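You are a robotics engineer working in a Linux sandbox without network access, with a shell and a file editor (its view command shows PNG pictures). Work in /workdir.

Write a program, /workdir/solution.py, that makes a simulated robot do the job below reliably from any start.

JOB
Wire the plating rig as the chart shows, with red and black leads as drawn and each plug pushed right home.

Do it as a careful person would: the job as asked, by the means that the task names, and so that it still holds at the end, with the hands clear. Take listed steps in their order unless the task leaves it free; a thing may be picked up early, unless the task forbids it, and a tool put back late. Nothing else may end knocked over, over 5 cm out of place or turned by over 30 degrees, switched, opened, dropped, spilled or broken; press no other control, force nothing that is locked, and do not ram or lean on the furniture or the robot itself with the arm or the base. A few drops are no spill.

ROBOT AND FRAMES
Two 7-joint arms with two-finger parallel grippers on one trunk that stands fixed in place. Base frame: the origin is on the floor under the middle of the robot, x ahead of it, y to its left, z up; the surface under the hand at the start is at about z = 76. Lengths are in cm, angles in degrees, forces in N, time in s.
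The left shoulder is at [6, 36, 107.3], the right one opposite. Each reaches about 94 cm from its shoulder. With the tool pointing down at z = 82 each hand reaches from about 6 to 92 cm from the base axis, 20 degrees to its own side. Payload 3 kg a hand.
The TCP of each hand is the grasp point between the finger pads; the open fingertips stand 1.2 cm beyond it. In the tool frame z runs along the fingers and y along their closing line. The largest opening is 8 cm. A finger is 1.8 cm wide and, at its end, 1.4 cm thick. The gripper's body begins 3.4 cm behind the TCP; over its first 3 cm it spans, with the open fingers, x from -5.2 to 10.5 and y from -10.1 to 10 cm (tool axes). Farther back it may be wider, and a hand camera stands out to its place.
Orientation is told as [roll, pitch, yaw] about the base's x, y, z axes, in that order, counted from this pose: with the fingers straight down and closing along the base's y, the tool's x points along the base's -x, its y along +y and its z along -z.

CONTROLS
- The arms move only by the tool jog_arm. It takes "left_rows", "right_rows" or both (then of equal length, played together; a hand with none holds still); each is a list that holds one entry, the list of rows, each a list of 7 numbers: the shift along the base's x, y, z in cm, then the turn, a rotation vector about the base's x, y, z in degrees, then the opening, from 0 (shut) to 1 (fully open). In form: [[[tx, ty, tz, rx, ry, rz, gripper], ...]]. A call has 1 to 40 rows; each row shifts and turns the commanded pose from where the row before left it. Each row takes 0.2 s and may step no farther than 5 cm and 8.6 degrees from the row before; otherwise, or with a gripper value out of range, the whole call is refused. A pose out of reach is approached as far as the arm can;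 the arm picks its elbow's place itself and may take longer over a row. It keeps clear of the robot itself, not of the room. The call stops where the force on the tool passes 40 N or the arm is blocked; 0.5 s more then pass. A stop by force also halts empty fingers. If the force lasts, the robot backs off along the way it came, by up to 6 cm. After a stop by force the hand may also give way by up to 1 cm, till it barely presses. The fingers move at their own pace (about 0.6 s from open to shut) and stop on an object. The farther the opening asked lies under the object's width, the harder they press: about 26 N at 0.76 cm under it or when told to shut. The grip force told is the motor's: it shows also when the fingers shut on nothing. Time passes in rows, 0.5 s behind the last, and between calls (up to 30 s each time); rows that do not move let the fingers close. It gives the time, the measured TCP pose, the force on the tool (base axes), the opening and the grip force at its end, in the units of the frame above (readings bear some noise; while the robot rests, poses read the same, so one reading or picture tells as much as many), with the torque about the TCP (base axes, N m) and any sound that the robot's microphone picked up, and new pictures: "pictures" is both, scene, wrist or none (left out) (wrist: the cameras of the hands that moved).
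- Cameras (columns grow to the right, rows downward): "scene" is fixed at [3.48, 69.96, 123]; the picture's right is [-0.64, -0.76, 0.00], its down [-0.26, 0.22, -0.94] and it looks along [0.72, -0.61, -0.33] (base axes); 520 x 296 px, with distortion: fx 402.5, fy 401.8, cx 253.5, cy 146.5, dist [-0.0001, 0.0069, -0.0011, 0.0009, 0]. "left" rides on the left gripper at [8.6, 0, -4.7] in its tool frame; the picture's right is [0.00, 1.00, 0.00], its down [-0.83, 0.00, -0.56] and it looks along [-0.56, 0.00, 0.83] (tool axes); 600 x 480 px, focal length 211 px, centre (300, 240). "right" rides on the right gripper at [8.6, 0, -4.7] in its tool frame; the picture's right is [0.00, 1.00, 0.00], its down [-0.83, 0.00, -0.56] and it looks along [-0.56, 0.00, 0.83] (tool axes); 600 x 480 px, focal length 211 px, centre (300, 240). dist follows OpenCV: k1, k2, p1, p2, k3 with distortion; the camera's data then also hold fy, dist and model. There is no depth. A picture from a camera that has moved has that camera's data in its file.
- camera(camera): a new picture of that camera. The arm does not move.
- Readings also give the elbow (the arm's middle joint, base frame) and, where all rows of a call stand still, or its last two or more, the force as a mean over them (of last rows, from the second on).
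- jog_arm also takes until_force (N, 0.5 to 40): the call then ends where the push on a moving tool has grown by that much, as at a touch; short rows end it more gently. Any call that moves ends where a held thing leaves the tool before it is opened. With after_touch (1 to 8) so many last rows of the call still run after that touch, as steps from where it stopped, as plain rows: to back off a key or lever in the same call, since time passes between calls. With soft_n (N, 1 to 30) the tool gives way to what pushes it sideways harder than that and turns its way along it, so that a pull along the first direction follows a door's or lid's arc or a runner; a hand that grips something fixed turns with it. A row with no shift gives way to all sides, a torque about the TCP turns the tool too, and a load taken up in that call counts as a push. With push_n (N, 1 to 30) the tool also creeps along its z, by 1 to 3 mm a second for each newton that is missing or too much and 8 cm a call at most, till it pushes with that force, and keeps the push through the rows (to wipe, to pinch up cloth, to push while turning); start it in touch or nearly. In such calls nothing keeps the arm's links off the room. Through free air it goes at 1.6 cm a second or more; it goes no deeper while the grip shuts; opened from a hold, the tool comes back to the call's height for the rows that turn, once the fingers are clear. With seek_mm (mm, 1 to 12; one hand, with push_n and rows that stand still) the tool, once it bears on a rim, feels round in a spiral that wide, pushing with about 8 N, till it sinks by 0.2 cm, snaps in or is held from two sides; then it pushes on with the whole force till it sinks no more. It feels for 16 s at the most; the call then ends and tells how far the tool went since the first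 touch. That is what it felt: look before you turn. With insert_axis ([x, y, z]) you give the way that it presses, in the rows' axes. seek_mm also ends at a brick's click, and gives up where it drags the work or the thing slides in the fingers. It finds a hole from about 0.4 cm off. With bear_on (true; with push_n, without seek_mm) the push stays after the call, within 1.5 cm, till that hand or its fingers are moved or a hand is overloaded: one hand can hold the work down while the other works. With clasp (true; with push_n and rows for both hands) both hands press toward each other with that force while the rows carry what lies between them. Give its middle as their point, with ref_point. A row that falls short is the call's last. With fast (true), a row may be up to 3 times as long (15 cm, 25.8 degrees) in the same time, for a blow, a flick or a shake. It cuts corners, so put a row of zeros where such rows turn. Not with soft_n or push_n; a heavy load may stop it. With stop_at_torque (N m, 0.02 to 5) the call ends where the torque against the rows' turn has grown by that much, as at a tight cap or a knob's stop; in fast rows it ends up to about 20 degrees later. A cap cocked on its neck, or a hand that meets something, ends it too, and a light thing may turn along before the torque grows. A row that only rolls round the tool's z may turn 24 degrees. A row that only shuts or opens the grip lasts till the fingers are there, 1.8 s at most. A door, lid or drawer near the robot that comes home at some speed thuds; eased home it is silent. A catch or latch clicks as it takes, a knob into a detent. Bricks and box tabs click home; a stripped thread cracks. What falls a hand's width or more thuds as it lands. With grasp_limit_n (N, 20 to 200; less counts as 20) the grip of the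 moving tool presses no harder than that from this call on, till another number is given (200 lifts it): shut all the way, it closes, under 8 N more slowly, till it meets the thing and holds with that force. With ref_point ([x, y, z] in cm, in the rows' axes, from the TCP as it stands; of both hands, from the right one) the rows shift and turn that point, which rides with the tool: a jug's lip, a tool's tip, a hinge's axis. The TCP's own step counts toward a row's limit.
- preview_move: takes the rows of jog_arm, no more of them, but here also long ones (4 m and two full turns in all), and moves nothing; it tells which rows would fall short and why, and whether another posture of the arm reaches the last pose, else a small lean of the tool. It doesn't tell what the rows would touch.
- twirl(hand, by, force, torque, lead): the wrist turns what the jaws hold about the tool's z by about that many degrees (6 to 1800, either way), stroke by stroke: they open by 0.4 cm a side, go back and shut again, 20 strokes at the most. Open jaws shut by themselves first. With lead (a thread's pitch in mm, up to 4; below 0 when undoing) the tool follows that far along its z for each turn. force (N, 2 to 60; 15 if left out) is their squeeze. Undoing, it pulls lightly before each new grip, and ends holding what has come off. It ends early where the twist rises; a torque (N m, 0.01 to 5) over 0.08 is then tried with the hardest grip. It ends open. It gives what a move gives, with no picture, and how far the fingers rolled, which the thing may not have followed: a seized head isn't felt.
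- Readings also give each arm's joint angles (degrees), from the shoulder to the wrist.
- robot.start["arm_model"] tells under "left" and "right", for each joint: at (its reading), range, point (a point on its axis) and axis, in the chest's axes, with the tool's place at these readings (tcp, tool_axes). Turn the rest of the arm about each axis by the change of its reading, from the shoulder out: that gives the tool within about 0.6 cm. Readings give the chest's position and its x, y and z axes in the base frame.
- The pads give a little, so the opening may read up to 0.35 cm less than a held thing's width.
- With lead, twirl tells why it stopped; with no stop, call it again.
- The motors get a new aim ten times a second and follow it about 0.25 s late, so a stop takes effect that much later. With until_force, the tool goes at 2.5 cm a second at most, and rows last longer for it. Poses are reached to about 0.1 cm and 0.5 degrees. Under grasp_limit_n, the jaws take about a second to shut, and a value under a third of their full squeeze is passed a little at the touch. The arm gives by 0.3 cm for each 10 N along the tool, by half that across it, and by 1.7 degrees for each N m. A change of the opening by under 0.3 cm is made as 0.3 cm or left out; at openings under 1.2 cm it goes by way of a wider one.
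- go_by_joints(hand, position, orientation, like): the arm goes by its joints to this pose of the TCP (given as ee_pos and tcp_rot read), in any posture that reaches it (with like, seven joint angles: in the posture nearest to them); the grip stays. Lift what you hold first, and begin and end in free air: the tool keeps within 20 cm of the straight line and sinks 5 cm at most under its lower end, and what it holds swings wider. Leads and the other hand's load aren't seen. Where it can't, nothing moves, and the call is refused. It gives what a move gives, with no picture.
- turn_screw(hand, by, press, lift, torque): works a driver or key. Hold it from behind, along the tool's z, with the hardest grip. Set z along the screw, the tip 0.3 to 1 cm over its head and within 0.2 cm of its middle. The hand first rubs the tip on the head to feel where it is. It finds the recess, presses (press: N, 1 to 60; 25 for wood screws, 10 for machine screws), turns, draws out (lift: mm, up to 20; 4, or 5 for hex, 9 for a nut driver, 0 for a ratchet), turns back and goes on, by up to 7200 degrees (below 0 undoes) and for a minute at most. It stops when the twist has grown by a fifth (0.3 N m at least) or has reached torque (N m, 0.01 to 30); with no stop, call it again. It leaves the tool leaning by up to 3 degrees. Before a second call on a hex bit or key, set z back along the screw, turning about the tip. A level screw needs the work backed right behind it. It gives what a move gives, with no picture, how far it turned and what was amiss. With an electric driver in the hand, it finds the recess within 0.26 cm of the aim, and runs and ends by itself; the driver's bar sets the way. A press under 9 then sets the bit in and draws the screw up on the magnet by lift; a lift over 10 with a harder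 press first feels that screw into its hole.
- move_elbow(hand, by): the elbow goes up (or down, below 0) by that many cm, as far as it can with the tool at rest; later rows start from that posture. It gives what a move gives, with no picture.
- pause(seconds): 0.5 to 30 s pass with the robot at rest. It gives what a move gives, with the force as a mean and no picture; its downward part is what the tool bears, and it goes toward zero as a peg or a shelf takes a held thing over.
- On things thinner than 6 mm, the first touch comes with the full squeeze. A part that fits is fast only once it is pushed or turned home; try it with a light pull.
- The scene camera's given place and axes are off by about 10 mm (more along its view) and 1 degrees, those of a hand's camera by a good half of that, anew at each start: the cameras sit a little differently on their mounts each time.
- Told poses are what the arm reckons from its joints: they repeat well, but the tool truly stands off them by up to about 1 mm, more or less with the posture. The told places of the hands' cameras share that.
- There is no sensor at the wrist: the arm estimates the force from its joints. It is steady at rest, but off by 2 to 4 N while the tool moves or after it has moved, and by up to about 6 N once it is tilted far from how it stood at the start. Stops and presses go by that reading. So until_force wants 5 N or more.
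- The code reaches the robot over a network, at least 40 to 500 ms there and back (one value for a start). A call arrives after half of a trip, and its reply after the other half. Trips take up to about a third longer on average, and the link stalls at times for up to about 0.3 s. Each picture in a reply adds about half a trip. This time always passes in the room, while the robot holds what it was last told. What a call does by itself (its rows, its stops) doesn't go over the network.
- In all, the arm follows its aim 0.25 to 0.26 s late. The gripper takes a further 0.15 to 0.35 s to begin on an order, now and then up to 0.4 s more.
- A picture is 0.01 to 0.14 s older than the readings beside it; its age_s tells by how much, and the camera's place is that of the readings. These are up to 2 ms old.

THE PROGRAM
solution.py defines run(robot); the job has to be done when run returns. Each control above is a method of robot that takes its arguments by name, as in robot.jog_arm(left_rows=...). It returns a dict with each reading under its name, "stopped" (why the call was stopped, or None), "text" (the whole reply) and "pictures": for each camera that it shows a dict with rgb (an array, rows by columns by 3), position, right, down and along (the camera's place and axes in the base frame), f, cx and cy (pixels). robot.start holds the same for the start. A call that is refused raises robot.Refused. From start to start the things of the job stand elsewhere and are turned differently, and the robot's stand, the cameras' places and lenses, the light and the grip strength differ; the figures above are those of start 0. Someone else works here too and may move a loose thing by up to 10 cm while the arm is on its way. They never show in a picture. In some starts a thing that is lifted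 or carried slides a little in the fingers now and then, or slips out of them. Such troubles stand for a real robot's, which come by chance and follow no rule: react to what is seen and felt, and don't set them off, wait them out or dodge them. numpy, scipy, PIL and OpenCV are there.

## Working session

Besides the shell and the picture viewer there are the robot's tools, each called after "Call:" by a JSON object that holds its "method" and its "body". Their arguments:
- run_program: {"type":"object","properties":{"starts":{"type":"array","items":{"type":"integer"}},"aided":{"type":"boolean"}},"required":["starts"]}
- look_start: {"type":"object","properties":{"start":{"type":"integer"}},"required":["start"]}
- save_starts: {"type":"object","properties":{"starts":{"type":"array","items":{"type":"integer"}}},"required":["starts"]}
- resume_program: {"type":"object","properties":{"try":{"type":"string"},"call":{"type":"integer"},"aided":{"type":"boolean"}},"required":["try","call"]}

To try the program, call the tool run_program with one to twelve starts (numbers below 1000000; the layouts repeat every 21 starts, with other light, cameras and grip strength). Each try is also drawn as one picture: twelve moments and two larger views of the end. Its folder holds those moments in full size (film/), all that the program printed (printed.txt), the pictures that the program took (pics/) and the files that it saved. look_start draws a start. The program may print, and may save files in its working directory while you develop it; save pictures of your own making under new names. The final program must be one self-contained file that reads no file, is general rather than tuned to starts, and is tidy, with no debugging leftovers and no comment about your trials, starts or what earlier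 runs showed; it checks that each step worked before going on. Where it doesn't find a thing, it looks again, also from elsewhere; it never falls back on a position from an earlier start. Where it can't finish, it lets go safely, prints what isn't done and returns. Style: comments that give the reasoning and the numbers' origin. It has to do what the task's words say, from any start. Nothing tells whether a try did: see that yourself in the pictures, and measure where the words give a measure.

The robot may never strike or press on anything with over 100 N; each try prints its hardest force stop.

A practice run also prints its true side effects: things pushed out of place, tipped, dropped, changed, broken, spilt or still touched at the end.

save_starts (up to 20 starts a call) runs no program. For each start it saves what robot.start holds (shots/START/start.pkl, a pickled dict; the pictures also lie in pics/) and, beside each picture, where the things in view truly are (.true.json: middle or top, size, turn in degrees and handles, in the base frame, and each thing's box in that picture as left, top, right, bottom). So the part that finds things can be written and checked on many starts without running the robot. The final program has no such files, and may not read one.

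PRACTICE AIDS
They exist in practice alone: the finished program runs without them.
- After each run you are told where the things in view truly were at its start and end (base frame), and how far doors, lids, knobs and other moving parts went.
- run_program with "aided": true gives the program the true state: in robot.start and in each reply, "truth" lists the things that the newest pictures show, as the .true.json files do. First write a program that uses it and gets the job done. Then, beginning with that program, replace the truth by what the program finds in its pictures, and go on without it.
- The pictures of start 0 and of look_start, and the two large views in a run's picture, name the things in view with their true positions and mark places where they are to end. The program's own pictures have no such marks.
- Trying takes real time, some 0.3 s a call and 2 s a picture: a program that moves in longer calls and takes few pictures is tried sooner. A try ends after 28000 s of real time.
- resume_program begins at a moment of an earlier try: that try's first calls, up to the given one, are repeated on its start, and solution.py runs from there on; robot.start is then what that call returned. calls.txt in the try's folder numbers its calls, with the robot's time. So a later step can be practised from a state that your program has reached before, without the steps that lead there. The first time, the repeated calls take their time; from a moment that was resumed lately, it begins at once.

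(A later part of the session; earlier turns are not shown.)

```bash
cd /workdir; wc -l src/*; cat dev/mk.sh; cat src/p0_head.py src/p1_hand.py
```

```text
   88 src/p0_head.py
  179 src/p1_hand.py
  134 src/p2_rig.py
  235 src/p3_leads.py
   82 src/p4_grips.py
  489 src/p5_job.py
 1207 total
#!/bin/bash
cd /workdir; cat src/p*.py $@ > solution.py; python3 -m py_compile solution.py && rm -rf __pycache__
"""Wire the plating rig with five banana leads, as its chart shows.

Plan
  1. Find the rig, and use its ten sockets as a target to calibrate both hand cameras.
  2. Pull the leads out of the strip in front of the rig into lanes on the free bench to its
     left.  The hand is 20 cm wide, so leads close to the rig are first raked away from it.
  3. Make the connections from right to left, fetching one lead at a time.  In this order no
     finished loop of cord comes to lie on a plug that is still to be picked up.
  4. Look at every plug after letting go of it, and at all ten again at the end.

Lengths are in cm, angles in degrees, forces in N.  Unless told otherwise, places are in the
rig's frame: origin on the bench under the middle of the instruments' fronts, x into the
sockets, y to the left, z up.  A hand's pose is (x, y, z, yaw, lean): the fingers point down,
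lean forward by `lean`, and `yaw` is the way in which a plug held between them points.
"""
import cv2
import numpy as np
from scipy.optimize import least_squares
from scipy.spatial.transform import Rotation

# The rig.  Its sizes were triangulated from hand-camera pictures.
SOCKET_NAMES = ["SWITCH BOX OUT", "SWITCH BOX IN", "POWER SUPPLY PLUS", "POWER SUPPLY MINUS",
                "AMMETER IN", "AMMETER OUT", "RHEOSTAT OUT", "RHEOSTAT IN",
                "TANK ANODE", "TANK CATHODE"]
SOCKET_COLOURS = ["red", "red", "red", "black", "red", "red", "black", "black", "red", "black"]
SOCKET_Z = 3.72
SOCKETS = np.array([[0, y, SOCKET_Z] for y in
                    (26.7, 22.1, 15.2, 10.6, 3.4, -1.2, -6.8, -11.4, -19.57, -24.17)])
RING_RADIUS = 0.9
RIG_HALF_LENGTH = 30.0
BENCH_EDGE = -20.0
# What the hand must keep off, as (x from, y from, y to, top): the board, the five instruments,
# the toggle switch, the rheostat's knob, the tank's rods, and the chart and clutter behind.
OBSTACLES = [(-0.4, -30.0, 30.0, 0.7),
             (0.0, 20.2, 28.5, 6.8), (0.0, 7.2, 18.6, 8.8), (0.0, -3.2, 5.5, 9.8),
             (0.0, -13.1, -4.9, 6.8), (0.0, -28.6, -14.7, 6.8),
             (2.0, 22.0, 27.0, 9.5), (1.8, -11.5, -6.5, 9.0), (0.9, -28.6, -14.7, 10.2),
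             (9.5, -200.0, 200.0, 30.0)]

# A plug, along its axis from its middle: strain relief, body, brass pin.
PLUG_TAIL, BODY_REAR, BODY_FRONT, PIN_TIP = -2.9, -1.9, 1.3, 2.9
PLUG_RADIUS, CORD_RADIUS, CORD_LENGTH = 0.65, 0.22, 35.0

FULL_OPENING = 8.0
TOOL_DOWN = np.diag([-1.0, 1.0, -1.0])     # the tool's axes at zero roll, pitch and yaw


class Trouble(Exception):
    """A step did not work; the caller may look again and retry."""


def turn_z(angle):
    return Rotation.from_euler("z", angle, degrees=True).as_matrix()


def tool_axes(yaw, lean):
    return Rotation.from_euler("yz", [-lean, yaw], degrees=True).as_matrix() @ TOOL_DOWN


def heading(yaw):
    """Level unit vector(s) for yaw angle(s)."""
    yaw = np.radians(yaw)
    return np.stack([np.cos(yaw), np.sin(yaw), np.zeros_like(yaw)], -1)


def wrap(angle):
    return (angle + 180.0) % 360.0 - 180.0


def unit(v):
    return v / np.linalg.norm(v, axis=-1, keepdims=True)


class Frame:
    """Where the rig stands in the robot's base frame."""

    def __init__(self):
        self.place(np.zeros(3), 0.0)

    def place(self, origin, yaw):
        self.origin, self.yaw, self.axes = np.array(origin, float), float(yaw), turn_z(yaw)

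    def to_base(self, points):
        return points @ self.axes.T + self.origin

    def from_base(self, points):
        return (points - self.origin) @ self.axes


# --------------------------------------------------------------------------------------------
# Hands and their pictures

class Hand:
    """One arm with its gripper and camera, moved in the rig's frame."""

    # From the arm model: shoulder to wrist with the arm stretched, the wrist's offset from the
    # last joint's axis, and how far the TCP lies along that axis.
    STRETCH, WRIST_OFFSET, TOOL_LENGTH = 71.9, 8.8, 20.7

    def __init__(self, robot, side, frame):
        self.robot, self.side, self.frame = robot, side, frame
        self.sign = 1 if side == "left" else -1
        model = robot.start["arm_model"][side]
        self.shoulder = (np.array(robot.start["chest position"])
                         + np.array(model["point"][0]) @ np.array(robot.start["chest axes"]))
        self.roll_range = model["range"][6]
        self.reading = robot.start
        self.opening = self.width
        # The camera's true seat: shift (cm) and turn (rad) in its own axes, focal length ratio.
        self.mount = np.zeros(7)
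        self.height_error = 0.0     # what the arm reckons too high, as felt on the bench

    @property
    def width(self):
        return self.reading[self.side + "_grip_width"]

    @property
    def pose(self):
        _, pitch, yaw = self.reading[self.side + "_tcp_rot"]
        place = self.frame.from_base(np.array(self.reading[self.side + "_ee_pos"]))
        return np.array([*place[:2], place[2] - self.height_error, wrap(yaw - self.frame.yaw), -pitch])

    @property
    def axes(self):
        """The tool's measured axes (columns), with what little roll it has."""
        turn = Rotation.from_euler("xyz", self.reading[self.side + "_tcp_rot"], degrees=True)
        return self.frame.axes.T @ turn.as_matrix() @ TOOL_DOWN

    def reach_margin(self, pose):
        """Spare reach at a pose in cm; 10 degrees to the wrist's stop count as 1 cm."""
        axes = self.frame.axes @ tool_axes(*pose[3:])
        hub = self.frame.to_base(np.array(pose[:3])) - self.TOOL_LENGTH * axes[:, 2]
        back = self.shoulder - hub
        across = unit(back - (back @ axes[:, 2]) * axes[:, 2])
        stretch = np.linalg.norm(back - self.WRIST_OFFSET * across)
        roll = self.sign * np.degrees(np.arctan2(across @ axes[:, 1], across @ axes[:, 0]))
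        return min(self.STRETCH - stretch, (self.roll_range[1] - roll) / 10,
                   (roll - self.roll_range[0]) / 10)

    def move(self, *poses, opening=None, step=4.5, turn=8.0, touch=None):
        """Go through the poses in straight lines, `step` cm or `turn` degrees a row.

        With `touch` (N) the move ends where it meets that force, and True is returned then.
        Any other stop raises Trouble.
        """
        if opening is not None:
            self.opening = opening
        last, axes, rows = self.pose, self.axes, []
        for goal in np.array(poses, float):
            way = goal - last
            count = max(np.linalg.norm(way[:3]) / step, np.linalg.norm(way[3:]) / turn, 1)
            count = int(np.ceil(count))
            for i in range(1, count + 1):
                next_axes = tool_axes(*(last + way * i / count)[3:])
                spin = Rotation.from_matrix(next_axes @ axes.T).as_rotvec(degrees=True)
                rows.append([*(self.frame.axes @ way[:3] / count), *(self.frame.axes @ spin)])
                axes = next_axes
            last = goal
        for first in range(0, len(rows), 40):
            stopped = self._jog(rows[first:first + 40], **({"until_force": touch} if touch else {}))
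            if stopped and touch:
                return True
            if stopped:
                raise Trouble(f"the {self.side} hand {stopped}")
        if np.linalg.norm(self.pose[:3] - last[:3]) > 1.0:
            raise Trouble(f"the {self.side} hand fell short of its goal")
        return False

    def shift(self, x=0.0, y=0.0, z=0.0, **options):
        return self.move(self.pose + [x, y, z, 0, 0], **options)

    def grip(self, opening):
        """Set the fingers and give them time; returns the width that they stop at."""
        self.opening = opening
        self._jog([[0.0] * 6] * 3)
        return self.width

    def seek(self, radius_mm, force):
        """Feel round for a hole while pushing along the rig's x."""
        self._jog([[0.0] * 6] * 3, seek_mm=radius_mm, push_n=force,
                  insert_axis=[*map(float, self.frame.axes[:, 0])])

    def _jog(self, rows, **options):
        opening = float(np.clip(self.opening / FULL_OPENING, 0, 1))
        options[self.side + "_rows"] = [[[*map(float, row), opening] for row in rows]]
        try:
            self.reading = self.robot.jog_arm(pictures="none", **options)
        except self.robot.Refused as refusal:
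            raise Trouble(f"a move was refused: {refusal}")
        return self.reading["stopped"]

    def look(self):
        return Picture(self, self.robot.camera(camera=self.side)["pictures"][self.side])


class Picture:
    """A hand camera's picture, which can be sampled at places in the rig's frame."""

    def __init__(self, hand, data):
        self.hand, self.frame, self.data = hand, hand.frame, data
        self.rgb = np.asarray(data["rgb"], np.float32)
        self.told_axes = np.array([data["right"], data["down"], data["along"]], float).T
        self.tcp = self.frame.to_base(hand.pose[:3])
        self.tool, self.width = self.frame.axes @ hand.axes, hand.width

    def camera(self):
        """The camera's place and axes in the base frame, corrected for its true seat."""
        mount = self.hand.mount
        return (np.array(self.data["position"]) + self.told_axes @ mount[:3],
                self.told_axes @ Rotation.from_rotvec(mount[3:6]).as_matrix())

    @property
    def eye(self):
        return self.frame.from_base(self.camera()[0])

    def project_base(self, points):
        place, axes = self.camera()
        seen = (points - place) @ axes
        scale = self.data["f"] * (1 + self.hand.mount[6]) / np.maximum(seen[..., 2:], 1e-3)
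        return seen[..., :2] * scale + [self.data["cx"], self.data["cy"]]

    def project(self, points):
        return self.project_base(self.frame.to_base(points))

    def unhidden(self):
        """1 where the picture shows the room, 0 where it shows the hand itself."""
        mask = np.ones(self.rgb.shape[:2], np.float32)
        half = self.width / 2
        # Each finger's outline with 2 mm to spare, and the underside of the hand's body.
        parts = [[(x, side * (half + y), z) for x in (-1.2, 1.2)
                  for y, z in ((-0.2, 1.4), (1.7, 1.4), (-0.2, -3.6), (3.0, -3.6))]
                 for side in (-1, 1)]
        parts.append([(x, y, z) for x in (2.6,) for y in (-12, 12) for z in (-3.2, -7.0)])
        for corners in parts:
            pixels = self.project_base(np.array(corners) @ self.tool.T + self.tcp)
            cv2.fillConvexPoly(mask, cv2.convexHull(np.int32(np.round(pixels))), 0)
        return mask

    def sample(self, points):
        """Colours at a 2-D array of places, and whether each of them is in view."""
        pixels = self.project(points)
        return pick(self.rgb, pixels), pick(self.unhidden(), pixels, outside=0) > 0.99


def pick(image, pixels, outside=None):
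    """Interpolate an image at a 2-D array of (column, row) places."""
    pixels = np.clip(pixels, -1e4, 1e4).astype(np.float32)
    border = cv2.BORDER_REPLICATE if outside is None else cv2.BORDER_CONSTANT
    return cv2.remap(image, pixels, None, cv2.INTER_LINEAR, borderMode=border,
                     borderValue=outside or 0)


def redness(rgb):
    """About 0.6 on the red plastic in any light, and 0 or less on grey, yellow, green or blue."""
    return (rgb[..., 0] - rgb[..., 1:].max(-1)) / (rgb.max(-1) + 12)


def peak(scores, within=True):
    """Where a 2-D array is largest, to a fraction of a cell; None if that is no true summit."""
    row, column = np.unravel_index(np.where(within, scores, -np.inf).argmax(), scores.shape)
    if not (0 < row < scores.shape[0] - 1 and 0 < column < scores.shape[1] - 1):
        return None
    lines = scores[row - 1:row + 2, column], scores[row, column - 1:column + 2]
    if np.max(lines) > scores[row, column]:
        return None
    return np.array([row, column]) + [(a - c) / (2 * (a - 2 * b + c) - 1e-9) for a, b, c in lines]
```

```bash
cd /workdir; cat src/p2_rig.py
```

```text
# --------------------------------------------------------------------------------------------
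# Finding the rig and calibrating the cameras on it

def find_rig(pictures, bench_height):
    """The rig's rough origin and yaw from its yellow, green and blue boxes, or None."""
    boxes = [OBSTACLES[1], OBSTACLES[4], OBSTACLES[5]]
    xs, ys, yaws = np.arange(45.0, 100.0), np.arange(-45.0, 45.0), np.arange(-30.0, 31.0, 2.0)
    origins = np.stack(np.meshgrid(xs, ys, [bench_height], indexing="ij"), -1).reshape(-1, 1, 3)
    scores = np.zeros((len(boxes), len(yaws), len(origins)))
    for picture in pictures:
        red, green, blue = np.moveaxis(cv2.GaussianBlur(picture.rgb, (0, 0), 1.5), -1, 0)
        tints = [np.minimum(red, green) - blue, green - np.maximum(red, blue),
                 np.minimum(blue - green, green - red)]
        for k, (tint, full, (_, right, left, _)) in enumerate(zip(tints, (0.5, 0.2, 0.22), boxes)):
            paint = np.clip(2 * tint / (picture.rgb.max(-1) + 12) / full - 1, 0, 1)
            along = np.linspace(right + 1, left - 1, 5)
            # The colour must fill the box's front, and must not go on over the bench before it.
            front = [(0, y, z) for y in along for z in (1.3, 2.4, 5.2)]
            around = [(-0.5, y, 0) for y in along] + [(0, right - 1, 1), (0, left + 1, 1)]
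            for j, yaw in enumerate(yaws):
                points = origins + np.array(front + around) @ turn_z(yaw).T
                found = pick(paint, picture.project_base(points), outside=0)
                score = found[:, :len(front)].mean(1) - found[:, len(front):].mean(1)
                scores[k, j] = np.maximum(scores[k, j], score)
    total = scores.mean(0)
    j, i = np.unravel_index(total.argmax(), total.shape)
    return (origins[i, 0], yaws[j]) if total[j, i] > 0.45 else None


def find_sockets(picture, search):
    """{socket: pixel} for the empty sockets that a picture shows within `search` cm of their places."""
    cell = 0.1
    half, slack = round(1.3 / cell), round(search / cell)
    steps = np.arange(-half - slack, half + slack + 1) * cell
    grid = np.stack(np.meshgrid([0.0], steps, steps, indexing="ij"), -1)[0]
    radius = np.linalg.norm(grid[slack:-slack, slack:-slack], axis=-1)
    # The bright metal bush takes up the ring's inner third.
    ring = ((radius < RING_RADIUS) & (radius > 0.3)) + 0.4 * (radius <= 0.3)
    ring = cv2.GaussianBlur(ring.astype(np.float32), (0, 0), 1.2)
    matches = []
    for socket, colour in zip(SOCKETS, SOCKET_COLOURS):
        rgb, visible = picture.sample(socket + grid)
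        image = redness(rgb) if colour == "red" else -rgb.mean(-1)
        match = cv2.matchTemplate(image, ring, cv2.TM_CCOEFF_NORMED)
        match[cv2.blur(np.float32(visible), ring.shape)[half:-half, half:-half] < 0.999] = 0
        matches.append(np.maximum(match, 0))
    # The rings must agree on their shift, which keeps any one from taking its neighbour's place.
    agreed = sum(cv2.dilate(match, np.ones((9, 9))) ** 4 + match ** 4 for match in matches)
    apart = np.indices(agreed.shape).T - np.unravel_index(agreed.argmax(), agreed.shape)
    near = np.linalg.norm(apart, axis=-1).T < 1.3 / cell
    found = {}
    for k, match in enumerate(matches):
        best = peak(match, near)
        if best is not None and match[near].max() > 0.78:
            found[k] = picture.project(SOCKETS[k] + [0, *(best - slack) * cell])
    return found


def adjust(frame, hands, sightings):
    """Fit the rig's place and the cameras' seats to (picture, {socket: pixel}) sightings.

    Returns the median miss in pixels.  The priors are the told uncertainty of the mounts.
    """
    prior = np.tile([0.6] * 3 + [np.radians(0.6)] * 3 + [0.005], len(hands))

    def misses(values):
        frame.place(values[:3], values[3])
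        for hand, mount in zip(hands, values[4:].reshape(-1, 7)):
            hand.mount = mount
        pixels = [picture.project(SOCKETS[list(found)]) - list(found.values())
                  for picture, found in sightings if found]
        return np.concatenate([np.concatenate(pixels).ravel(), values[4:] / prior])

    start = np.concatenate([frame.origin, [frame.yaw]] + [hand.mount for hand in hands])
    fit = least_squares(misses, start, loss="soft_l1", x_scale=np.r_[np.ones(4), prior])
    return np.median(np.abs(misses(fit.x)[:-len(prior)]))



class Labels:
    """The lettering above each socket.  Plugs never hide it, so it tells where the rig has slid
    to: the rig stands loose, and at its ends it gives way at about the force that a plug needs."""

    CELL, SLACK = 0.08, 22      # the lettering is looked for within 22 cells of its last place

    def __init__(self, pictures):
        self.grids, self.looks = [], []
        margin, inner = self.SLACK * self.CELL, (slice(self.SLACK, -self.SLACK),) * 2
        for k, y in enumerate(SOCKETS[:, 1]):
            _, right, left, _ = OBSTACLES[1 + k // 2]
            ys = np.arange(max(y - 2.8, right + 0.4) - margin, min(y + 2.8, left - 0.4) + margin, self.CELL)
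            zs = np.arange(5.0 - margin, 6.5 + margin, self.CELL)
            grid = np.stack(np.meshgrid([0.05], ys, zs, indexing="ij"), -1)[0]
            look = 0
            for picture in pictures:
                detail, visible = (image[inner] for image in self.detail(picture, grid))
                # The nearer pictures are the sharper ones.
                weight = visible.all() * 1e4 / np.sum((SOCKETS[k] - picture.eye) ** 2)
                look = look + weight * (detail - detail.mean()) / (detail.std() + 1)
            self.grids.append(grid)
            self.looks.append(np.float32(look))

    @staticmethod
    def detail(picture, grid):
        rgb, visible = picture.sample(grid)
        grey = rgb.mean(-1)
        return cv2.GaussianBlur(grey, (0, 0), 1.5) - cv2.GaussianBlur(grey, (0, 0), 8), np.float32(visible)

    def follow(self, picture):
        """Move the rig's frame to where a picture shows the rig."""
        frame, places, pixels = picture.frame, [], []
        for grid, look in zip(self.grids, self.looks):
            place = grid.mean((0, 1))
            away, aside, _ = np.abs(place - picture.eye)
            if aside > 1.5 * away:
                continue            # too much aslant to be measured well
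            detail, visible = self.detail(picture, grid)
            match = cv2.matchTemplate(detail, look, cv2.TM_CCOEFF_NORMED)
            match[cv2.matchTemplate(visible, np.ones_like(look), cv2.TM_CCORR) < look.size - 0.5] = 0
            best = peak(match)
            if best is not None and match.max() > 0.72:
                places.append(place)
                pixels.append(picture.project(place + [0, *(best - self.SLACK) * self.CELL]))
        origin, yaw = frame.origin, frame.yaw

        def misses(change):
            frame.place(origin + [*change[:2], 0], yaw + change[2])
            # A match is good to half a pixel; 3 mm or 0.3 degrees would be a large slide.
            return np.r_[(picture.project(np.array(places)) - pixels).ravel() / 0.5, change / 0.3]

        if places:
            misses(least_squares(misses, np.zeros(3), loss="soft_l1", f_scale=2.0).x)
        return len(places)
```

```bash
cd /workdir; cat src/p3_leads.py src/p4_grips.py
```

```text
# --------------------------------------------------------------------------------------------
# Seeing loose leads

PLUG_SCORE = 0.82


class Plug:
    """A plug that lies on the bench: its colour, middle, and the way its pin points."""

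    def __init__(self, colour, middle, yaw, score):
        self.colour, self.middle, self.yaw, self.score = colour, middle, wrap(yaw), score
        self.view = None        # the BenchView that shows it

    def at(self, along):
        return self.middle + along * heading(self.yaw)

    def __str__(self):
        return f"{self.colour} plug at ({self.middle[0]:.1f}, {self.middle[1]:.1f})"


def plug_probes(middle, yaws, eye):
    """Named groups of points in and around plugs' outlines as seen from `eye`, for each yaw."""
    axis = heading(yaws)[:, None]
    view = unit(middle - eye)
    side = unit(np.cross(axis, view))
    # Seen at a slant, the body's round end faces reach out along its axis by this much.
    bulge = PLUG_RADIUS * np.abs(axis @ view)[..., None] / np.sqrt(1 - (axis @ view) ** 2)[..., None]

    def points(alongs, asides, stretch=0.0):
        along, aside = (g.reshape(1, -1, 1) for g in np.meshgrid(alongs, asides))
        return middle + (along + stretch * bulge) * axis + aside * side

    inner, outer = (-0.42, 0.0, 0.42), 0.95
    return {"rear": points((-1.65, -1.2, -0.7), inner), "front": points((0.0, 0.55, 1.05), inner),
            "left": points(np.linspace(-1.6, 1.0, 6), (outer,)),
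            "right": points(np.linspace(-1.6, 1.0, 6), (-outer,)),
            "ahead": points((1.6, 2.0), (-0.5, 0.5), 0.65),
            "behind": points((-2.2, -2.6), (-0.62, 0.62), -0.3),
            "cord": points((-2.3, -2.8, -3.4, -4.0), (0.0,)),
            "pin": points((1.9, 2.2, 2.5), (0.0,), 0.3),
            "beyond": points((3.5, 4.0, 4.5), (0.0,))}


class BenchView:
    """A picture laid flat on the bench, as maps of red plastic, black plastic and brass."""

    HEIGHT = 0.4                # between a cord's axis and a plug's

    def __init__(self, picture, bounds, cell):
        self.eye, self.cell = picture.eye, cell
        (x0, x1), (y0, y1) = bounds
        self.corner = np.array([x0, y0])
        grid = np.stack(np.meshgrid(np.arange(x0, x1, cell), np.arange(y0, y1, cell),
                                    [self.HEIGHT], indexing="ij"), -1)[:, :, 0]
        rgb, visible = picture.sample(grid)
        rig = [(x, y, z) for x in (-0.4, 8.0) for y in (-30, 30) for z in (0.0, 10.2)]
        behind_rig = np.zeros(picture.rgb.shape[:2], np.float32)
        outline = np.clip(picture.project(np.array(rig)), -3e4, 3e4)
        cv2.fillConvexPoly(behind_rig, cv2.convexHull(np.int32(outline)), 1)
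        hidden = (pick(behind_rig, picture.project(grid)) > 0) & (grid[..., 0] > -0.6)
        self.visible = np.float32(visible & ~hidden & (grid[..., 0] > BENCH_EDGE))
        # The bare bench is grey, which takes out the camera's colour cast.
        bare = rgb[self.visible > 0]
        cast = np.median(bare / (bare.mean(-1, keepdims=True) + 1), 0) if len(bare) else 1.0
        rgb = self.rgb = cv2.GaussianBlur(np.float32(rgb / cast), (0, 0), 0.08 / cell)
        red = np.clip((redness(rgb) - 0.08) / 0.36, 0, 1)
        # Black is judged against the bench close by, so that broad shadows drop out.
        value = rgb.max(-1)
        disc = cv2.getStructuringElement(cv2.MORPH_ELLIPSE, (int(3.0 / cell) | 1,) * 2)
        bench = cv2.morphologyEx(cv2.GaussianBlur(value * self.visible, (0, 0), 0.2 / cell),
                                 cv2.MORPH_CLOSE, disc)
        black = np.clip((0.85 - value / (bench + 1)) / 0.38, 0, 1) * (1 - red)
        brass = np.clip((np.minimum(rgb[..., 0], rgb[..., 1]) - rgb[..., 2]) / (value + 12) / 0.2, 0, 1)
        self.maps = {"red": red * self.visible, "black": black * self.visible,
                     "brass": brass * self.visible}

    def cells(self, points):
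        """The map's (column, row) at which places in space appear."""
        flat = self.eye + (points - self.eye) * ((self.HEIGHT - self.eye[2])
                                                 / (points[..., 2:] - self.eye[2]))
        return ((flat[..., :2] - self.corner) / self.cell)[..., ::-1]

    def read(self, image, points):
        return pick(image, self.cells(points).reshape(len(points), -1, 2),
                    outside=0).reshape(points.shape[:-1])

    def fit_plug(self, colour, middle, yaws, reach, spacing):
        """The best-fitting plug within `reach` of a place."""
        steps = np.arange(-reach, reach + 1e-6, spacing)
        shifts = np.stack(np.meshgrid(steps, steps, [0.0]), -1).reshape(-1, 3)
        probes = plug_probes(middle, yaws, self.eye)

        def mean(name, image=self.maps[colour]):
            places = self.cells(probes[name])[None] + shifts[:, None, None, 1::-1] / self.cell
            return pick(image, places.reshape(len(shifts), -1, 2),
                        outside=0).reshape(places.shape[:-1]).mean(-1)

        # A thick body that ends where it should, with a brass pin ahead and a cord behind.  A
        # plug scores 0.9 to 1.6; stains and cords that lie side by side stay under that.
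        rear, front = mean("rear"), mean("front")
        score = (0.4 * np.minimum(rear, front) + 0.2 * rear + 0.4 * front + 0.1 * mean("cord")
                 - 0.15 * (mean("left") + mean("right") + mean("beyond")) - 0.5 * mean("ahead")
                 - 0.25 * (mean("behind") + mean("pin")) + 0.5 * mean("pin", self.maps["brass"]))
        i, j = np.unravel_index(score.argmax(), score.shape)
        return Plug(colour, middle + shifts[i], yaws[j], score[i, j])

    def refine(self, plug):
        return self.fit_plug(plug.colour, plug.middle, plug.yaw + np.arange(-12.0, 13.0, 2.0),
                             0.48, 0.06)

    def plugs(self, filled):
        """Every loose plug in view; `filled` are the sockets that hold one already."""
        found = []
        for colour in ("red", "black"):
            thick = cv2.GaussianBlur(self.maps[colour], (0, 0), 0.5 / self.cell)
            block = round(1.5 / self.cell)
            near = cv2.dilate(thick, np.ones((block, block)))[::block, ::block]
            for index in np.argwhere(near > 0.5):
                place = np.array([*(self.corner + index * block * self.cell), PLUG_RADIUS])
                plug = self.fit_plug(colour, place, np.arange(0.0, 360.0, 10.0), 0.75, 0.25)
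                if plug.score > 0.55:
                    found.append(self.refine(plug))
        for socket in filled:
            seated = self.cells(SOCKETS[socket] + [[-1.0, 0, 0], [-3.0, 0, 0]])
            found = [plug for plug in found if self.cell * np.linalg.norm(
                seated - self.cells(plug.middle), axis=1).min() > 1.8]
        for plug in found:
            plug.view = self
        return distinct([plug for plug in found if plug.score > PLUG_SCORE and self.read(
            self.visible, np.array([[plug.at(BODY_REAR), plug.at(1.8)]])).min() > 0.5])

    def clutter(self, place, yaw, alongs, asides):
        """0 to 1: how much of a cord or plug lies on a patch of the bench."""
        along, aside = (g[..., None] for g in np.meshgrid(alongs, asides))
        points = np.array([*place[:2], 0.3]) + along * heading(yaw) + aside * heading(yaw + 90)
        # Stains on the bench reach about half way to black.
        found = np.maximum(self.read(self.maps["red"], points) * 2 - 0.4,
                           self.read(self.maps["black"], points) * 2.5 - 1.0)
        return np.sort(np.clip(found, 0, 1), axis=None)[-len(alongs):].mean()

    def trace(self, colour, start, yaw, length):
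        """Follow a cord in steps of 1 cm, keeping the 500 best guesses.

        Yields, after each step, the guesses' paths, headings and costs.  A step over bare
        bench costs 1, one out of sight 0.6, and sharp bends cost extra.
        """
        turns = np.array([-20.0, -11.0, -5.0, 0.0, 5.0, 11.0, 20.0])
        image = self.maps[colour] + 0.4 * (1 - self.visible)
        paths, yaws, costs = np.array([[start]]), np.array([yaw]), np.zeros(1)
        for _ in range(length):
            yaws = (yaws[:, None] + turns).ravel()
            parents = np.repeat(np.arange(len(paths)), len(turns))
            ends = paths[parents, -1] + heading(yaws)
            seen = self.read(image, np.stack([ends, ends - 0.5 * heading(yaws)], 1)).mean(1)
            costs = (costs[:, None] + 0.4 * (turns / 20) ** 2).ravel() + 1 - seen
            order = costs.argsort()
            states = np.round(np.c_[ends[order, :2] / 0.25, yaws[order] / 8])
            best = order[np.sort(np.unique(states, axis=0, return_index=True)[1])[:500]]
            paths = np.concatenate([paths[parents[best]], ends[best, None]], 1)
            yaws, costs = yaws[best], costs[best]
            yield paths, yaws, costs

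    def cord(self, plug, length):
        """Points 1 cm apart along a loose plug's cord, from the plug's tail on."""
        start = np.array([*plug.at(PLUG_TAIL)[:2], CORD_RADIUS])
        *_, (paths, _, _) = self.trace(plug.colour, start, plug.yaw + 180, length)
        return paths[0]

    def covered(self, plug):
        """How many cm of a plug's cord have a lead of the other colour lying on top."""
        cord = self.cord(plug, 28)
        points = cord[:-1] + np.linspace(0, 0.8, 5)[:, None, None] * np.diff(cord, axis=0)
        own, other = (self.read(self.maps[colour], points) for colour in
                      (("red", "black") if plug.colour == "red" else ("black", "red")))
        return 0.2 * np.sum(other > own + 0.2)

    def other_end(self, socket, plugs):
        """Which of the loose plugs hangs on the cord that comes out of a socket, or None."""
        tail = SOCKETS[socket] + [PLUG_TAIL - BODY_FRONT, 0, 0]
        start = np.array([*(self.corner + self.cells(tail)[::-1] * self.cell), self.HEIGHT])
        colour = SOCKET_COLOURS[socket]
        best, best_cost = None, 0.85
        steps = self.trace(colour, start, 180.0, round(CORD_LENGTH) + 6)
        for length, (paths, yaws, costs) in enumerate(steps, 1):
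            for plug in (plug for plug in plugs if plug.colour == colour):
                miss = np.linalg.norm((paths[:, -1] - plug.at(PLUG_TAIL))[:, :2], axis=1)
                cost = (costs + 2 * miss + np.abs(wrap(yaws - plug.yaw)) / 15).min()
                # The cord's raised end looks up to 4 cm longer or shorter than it is.
                cost = cost / length + 0.05 * max(abs(length - CORD_LENGTH) - 4, 0)
                if cost < best_cost:
                    best, best_cost = plug, cost
        return best


def distinct(plugs):
    """Keep the best fit of each plug that was found more than once."""
    kept = []
    for plug in sorted(plugs, key=lambda plug: -plug.score):
        def same(other):
            apart = other.at(-0.3) - plug.at(-0.3)
            along = abs(apart @ heading(other.yaw))
            return (along < 3.0 and apart @ apart - along ** 2 < 0.9 ** 2
                    or np.linalg.norm(other.at(2.2) - plug.at(2.2)) < 0.9)
        if not any(same(other) for other in kept):
            kept.append(plug)
    return kept


def gap_at(picture, socket):
    """How far the plug in a socket stands out from home, or None if the socket holds none.

    The measure is the rear edge of the plug's body, seen from above against the bench.
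    """
    cell = 0.04
    along = np.arange(-6.0, -1.2, cell)
    near, far = round(0.2 / cell), round(0.8 / cell)
    view = unit(SOCKETS[socket] + [-3.2, 0, 0] - picture.eye)
    side = unit(np.cross([1.0, 0, 0], view))
    # At a slant the outline ends at the far rim of the body's end face.
    depth = 0.45 * np.sign(view[0]) * unit(view * [0, 1, 1])
    best, gap = 0.0, None
    for shift in np.linspace(-0.24, 0.24, 7):
        asides = shift + np.array([-1.15, -0.5, 0.0, 0.5, 1.15])[:, None, None]
        rgb, _ = picture.sample(SOCKETS[socket] + depth + along[:, None] * [1, 0, 0] + asides * side)
        shade = 2 * redness(rgb) if SOCKET_COLOURS[socket] == "red" else -np.log(rgb.mean(-1) + 8)
        # Both flanks of the body must begin at the same place.
        flanks = cv2.GaussianBlur(shade[[1, 3]], (13, 1), 0.08 / cell)
        steps = (flanks[:, 2 * near:] - flanks[:, :-2 * near])[:, :-far]
        steps = steps.min(0) + steps.mean(0)
        edge = near + steps.argmax()
        inside = shade[:, edge + near:edge + near + far].mean(1)
        if steps.max() > best and inside[1:4].min() - inside[[0, 4]].mean() > 0.3:
            best, gap = steps.max(), BODY_REAR - BODY_FRONT - along[edge]
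    return gap


# --------------------------------------------------------------------------------------------
# Where a hand fits, and how it can hold a plug

FLY_Z = 12.5        # fingertips above everything on the rig
CARRY_Z = 8.8       # the hand's body above everything on the rig, and no higher
PICK_OPENING = 2.6  # 6 mm to spare on each side of a plug
PLUG_LEAN = 22.0    # the least lean at which the hand stays off the instruments at a socket


def fingertip_drop(lean):
    """How far the fingers' lowest corner lies under the TCP."""
    return 1.23 * np.cos(np.radians(lean)) + 0.87 * np.sin(np.radians(abs(lean)))


def hand_shape(opening):
    """Points that fill the hand, in the tool's axes."""
    half = opening / 2
    parts = [(-0.9, 0.9, half + 1.4, -1.0, 1.2), (-1.1, 1.1, half + 2.7, -3.4, -1.0),   # fingers
             (-2.5, 2.5, 10.1, -9.0, -3.4),                                             # body
             (-5.2, -2.5, 2.5, -9.0, -4.3), (2.5, 10.5, 2.5, -9.0, -5.0)]     # bracket, camera
    return np.concatenate([
        np.stack(np.meshgrid(*[np.linspace(a, b, int((b - a) / 1.2) + 2) for a, b in
                               ((x0, x1), (-y, y), (z0, z1))]), -1).reshape(-1, 3)
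        for x0, x1, y, z0, z1 in parts])


OPEN_HAND, SHUT_HAND = hand_shape(PICK_OPENING), hand_shape(0.0)


def fits(pose, filled, shape=OPEN_HAND, margin=0.5):
    """Whether the hand at a pose keeps off the rig and the plugs in the `filled` sockets."""
    x, y, z = (shape @ tool_axes(*pose[3:]).T + pose[:3]).T
    plugs = [(-4.5, SOCKETS[k, 1] - 0.7, SOCKETS[k, 1] + 0.7, SOCKET_Z + 0.7) for k in filled]
    return not any(((x > front - margin) & (y > right - margin) & (y < left + margin)
                    & (z < top + margin)).any() for front, right, left, top in OBSTACLES + plugs)


def at_height(pose, z):
    return np.array([*pose[:2], z, *pose[3:]])


class Grip:
    """A way to hold a plug.

    Only a leaning grip with the pin away from the camera can plug it in.  An upright grip keeps
    the fingertips above the height of a cord, so that it never pinches a neighbouring lead.
    With `skew` the hand comes down turned by that much, and the plug turns as the fingers shut.
    """

    def __init__(self, hand, lean=PLUG_LEAN, backwards=False, skew=0.0):
        self.hand, self.lean, self.backwards, self.skew = hand, lean, backwards, skew
        # For plugging, the pads take the body's rear half and so stay off the instrument's front.
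        self.along = -1.1 if lean else -0.3
        # The TCP's height over the plug's axis.
        self.rise = fingertip_drop(lean) + (0.1 if lean else 2 * CORD_RADIUS + 0.06) - PLUG_RADIUS

    def pose(self, middle, yaw):
        """The hand's pose when the held plug is level at that place and yaw."""
        place = np.array(middle) + self.along * heading(yaw) + [0, 0, self.rise]
        return np.array([*place, wrap(yaw + 180 * self.backwards), self.lean])

    def taking_pose(self, middle, yaw):
        return self.pose([*middle[:2], PLUG_RADIUS], yaw) + [0, 0, 0, self.skew, 0]

    def socket_pose(self, socket, gap):
        """The hand's pose when the plug's body is `gap` short of a socket."""
        return self.pose(SOCKETS[socket] - [BODY_FRONT + gap, 0, 0], 0.0)

    def reaches(self, pose, spare=0.5):
        return min(self.hand.reach_margin(pose),
                   self.hand.reach_margin(at_height(pose, FLY_Z))) > spare

    def serves(self, socket):
        return self.lean > 0 and self.reaches(self.socket_pose(socket, 0.0), 1.0)


def crowding(plug):
    """0 to 1: how much lies where the fingers have to come down and shut beside a plug."""
    asides = np.arange(1.0, PICK_OPENING / 2 + 1.55, 0.15)
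    return plug.view.clutter(plug.middle, plug.yaw, np.linspace(-2.4, 0.6, 9), np.r_[-asides, asides])
```

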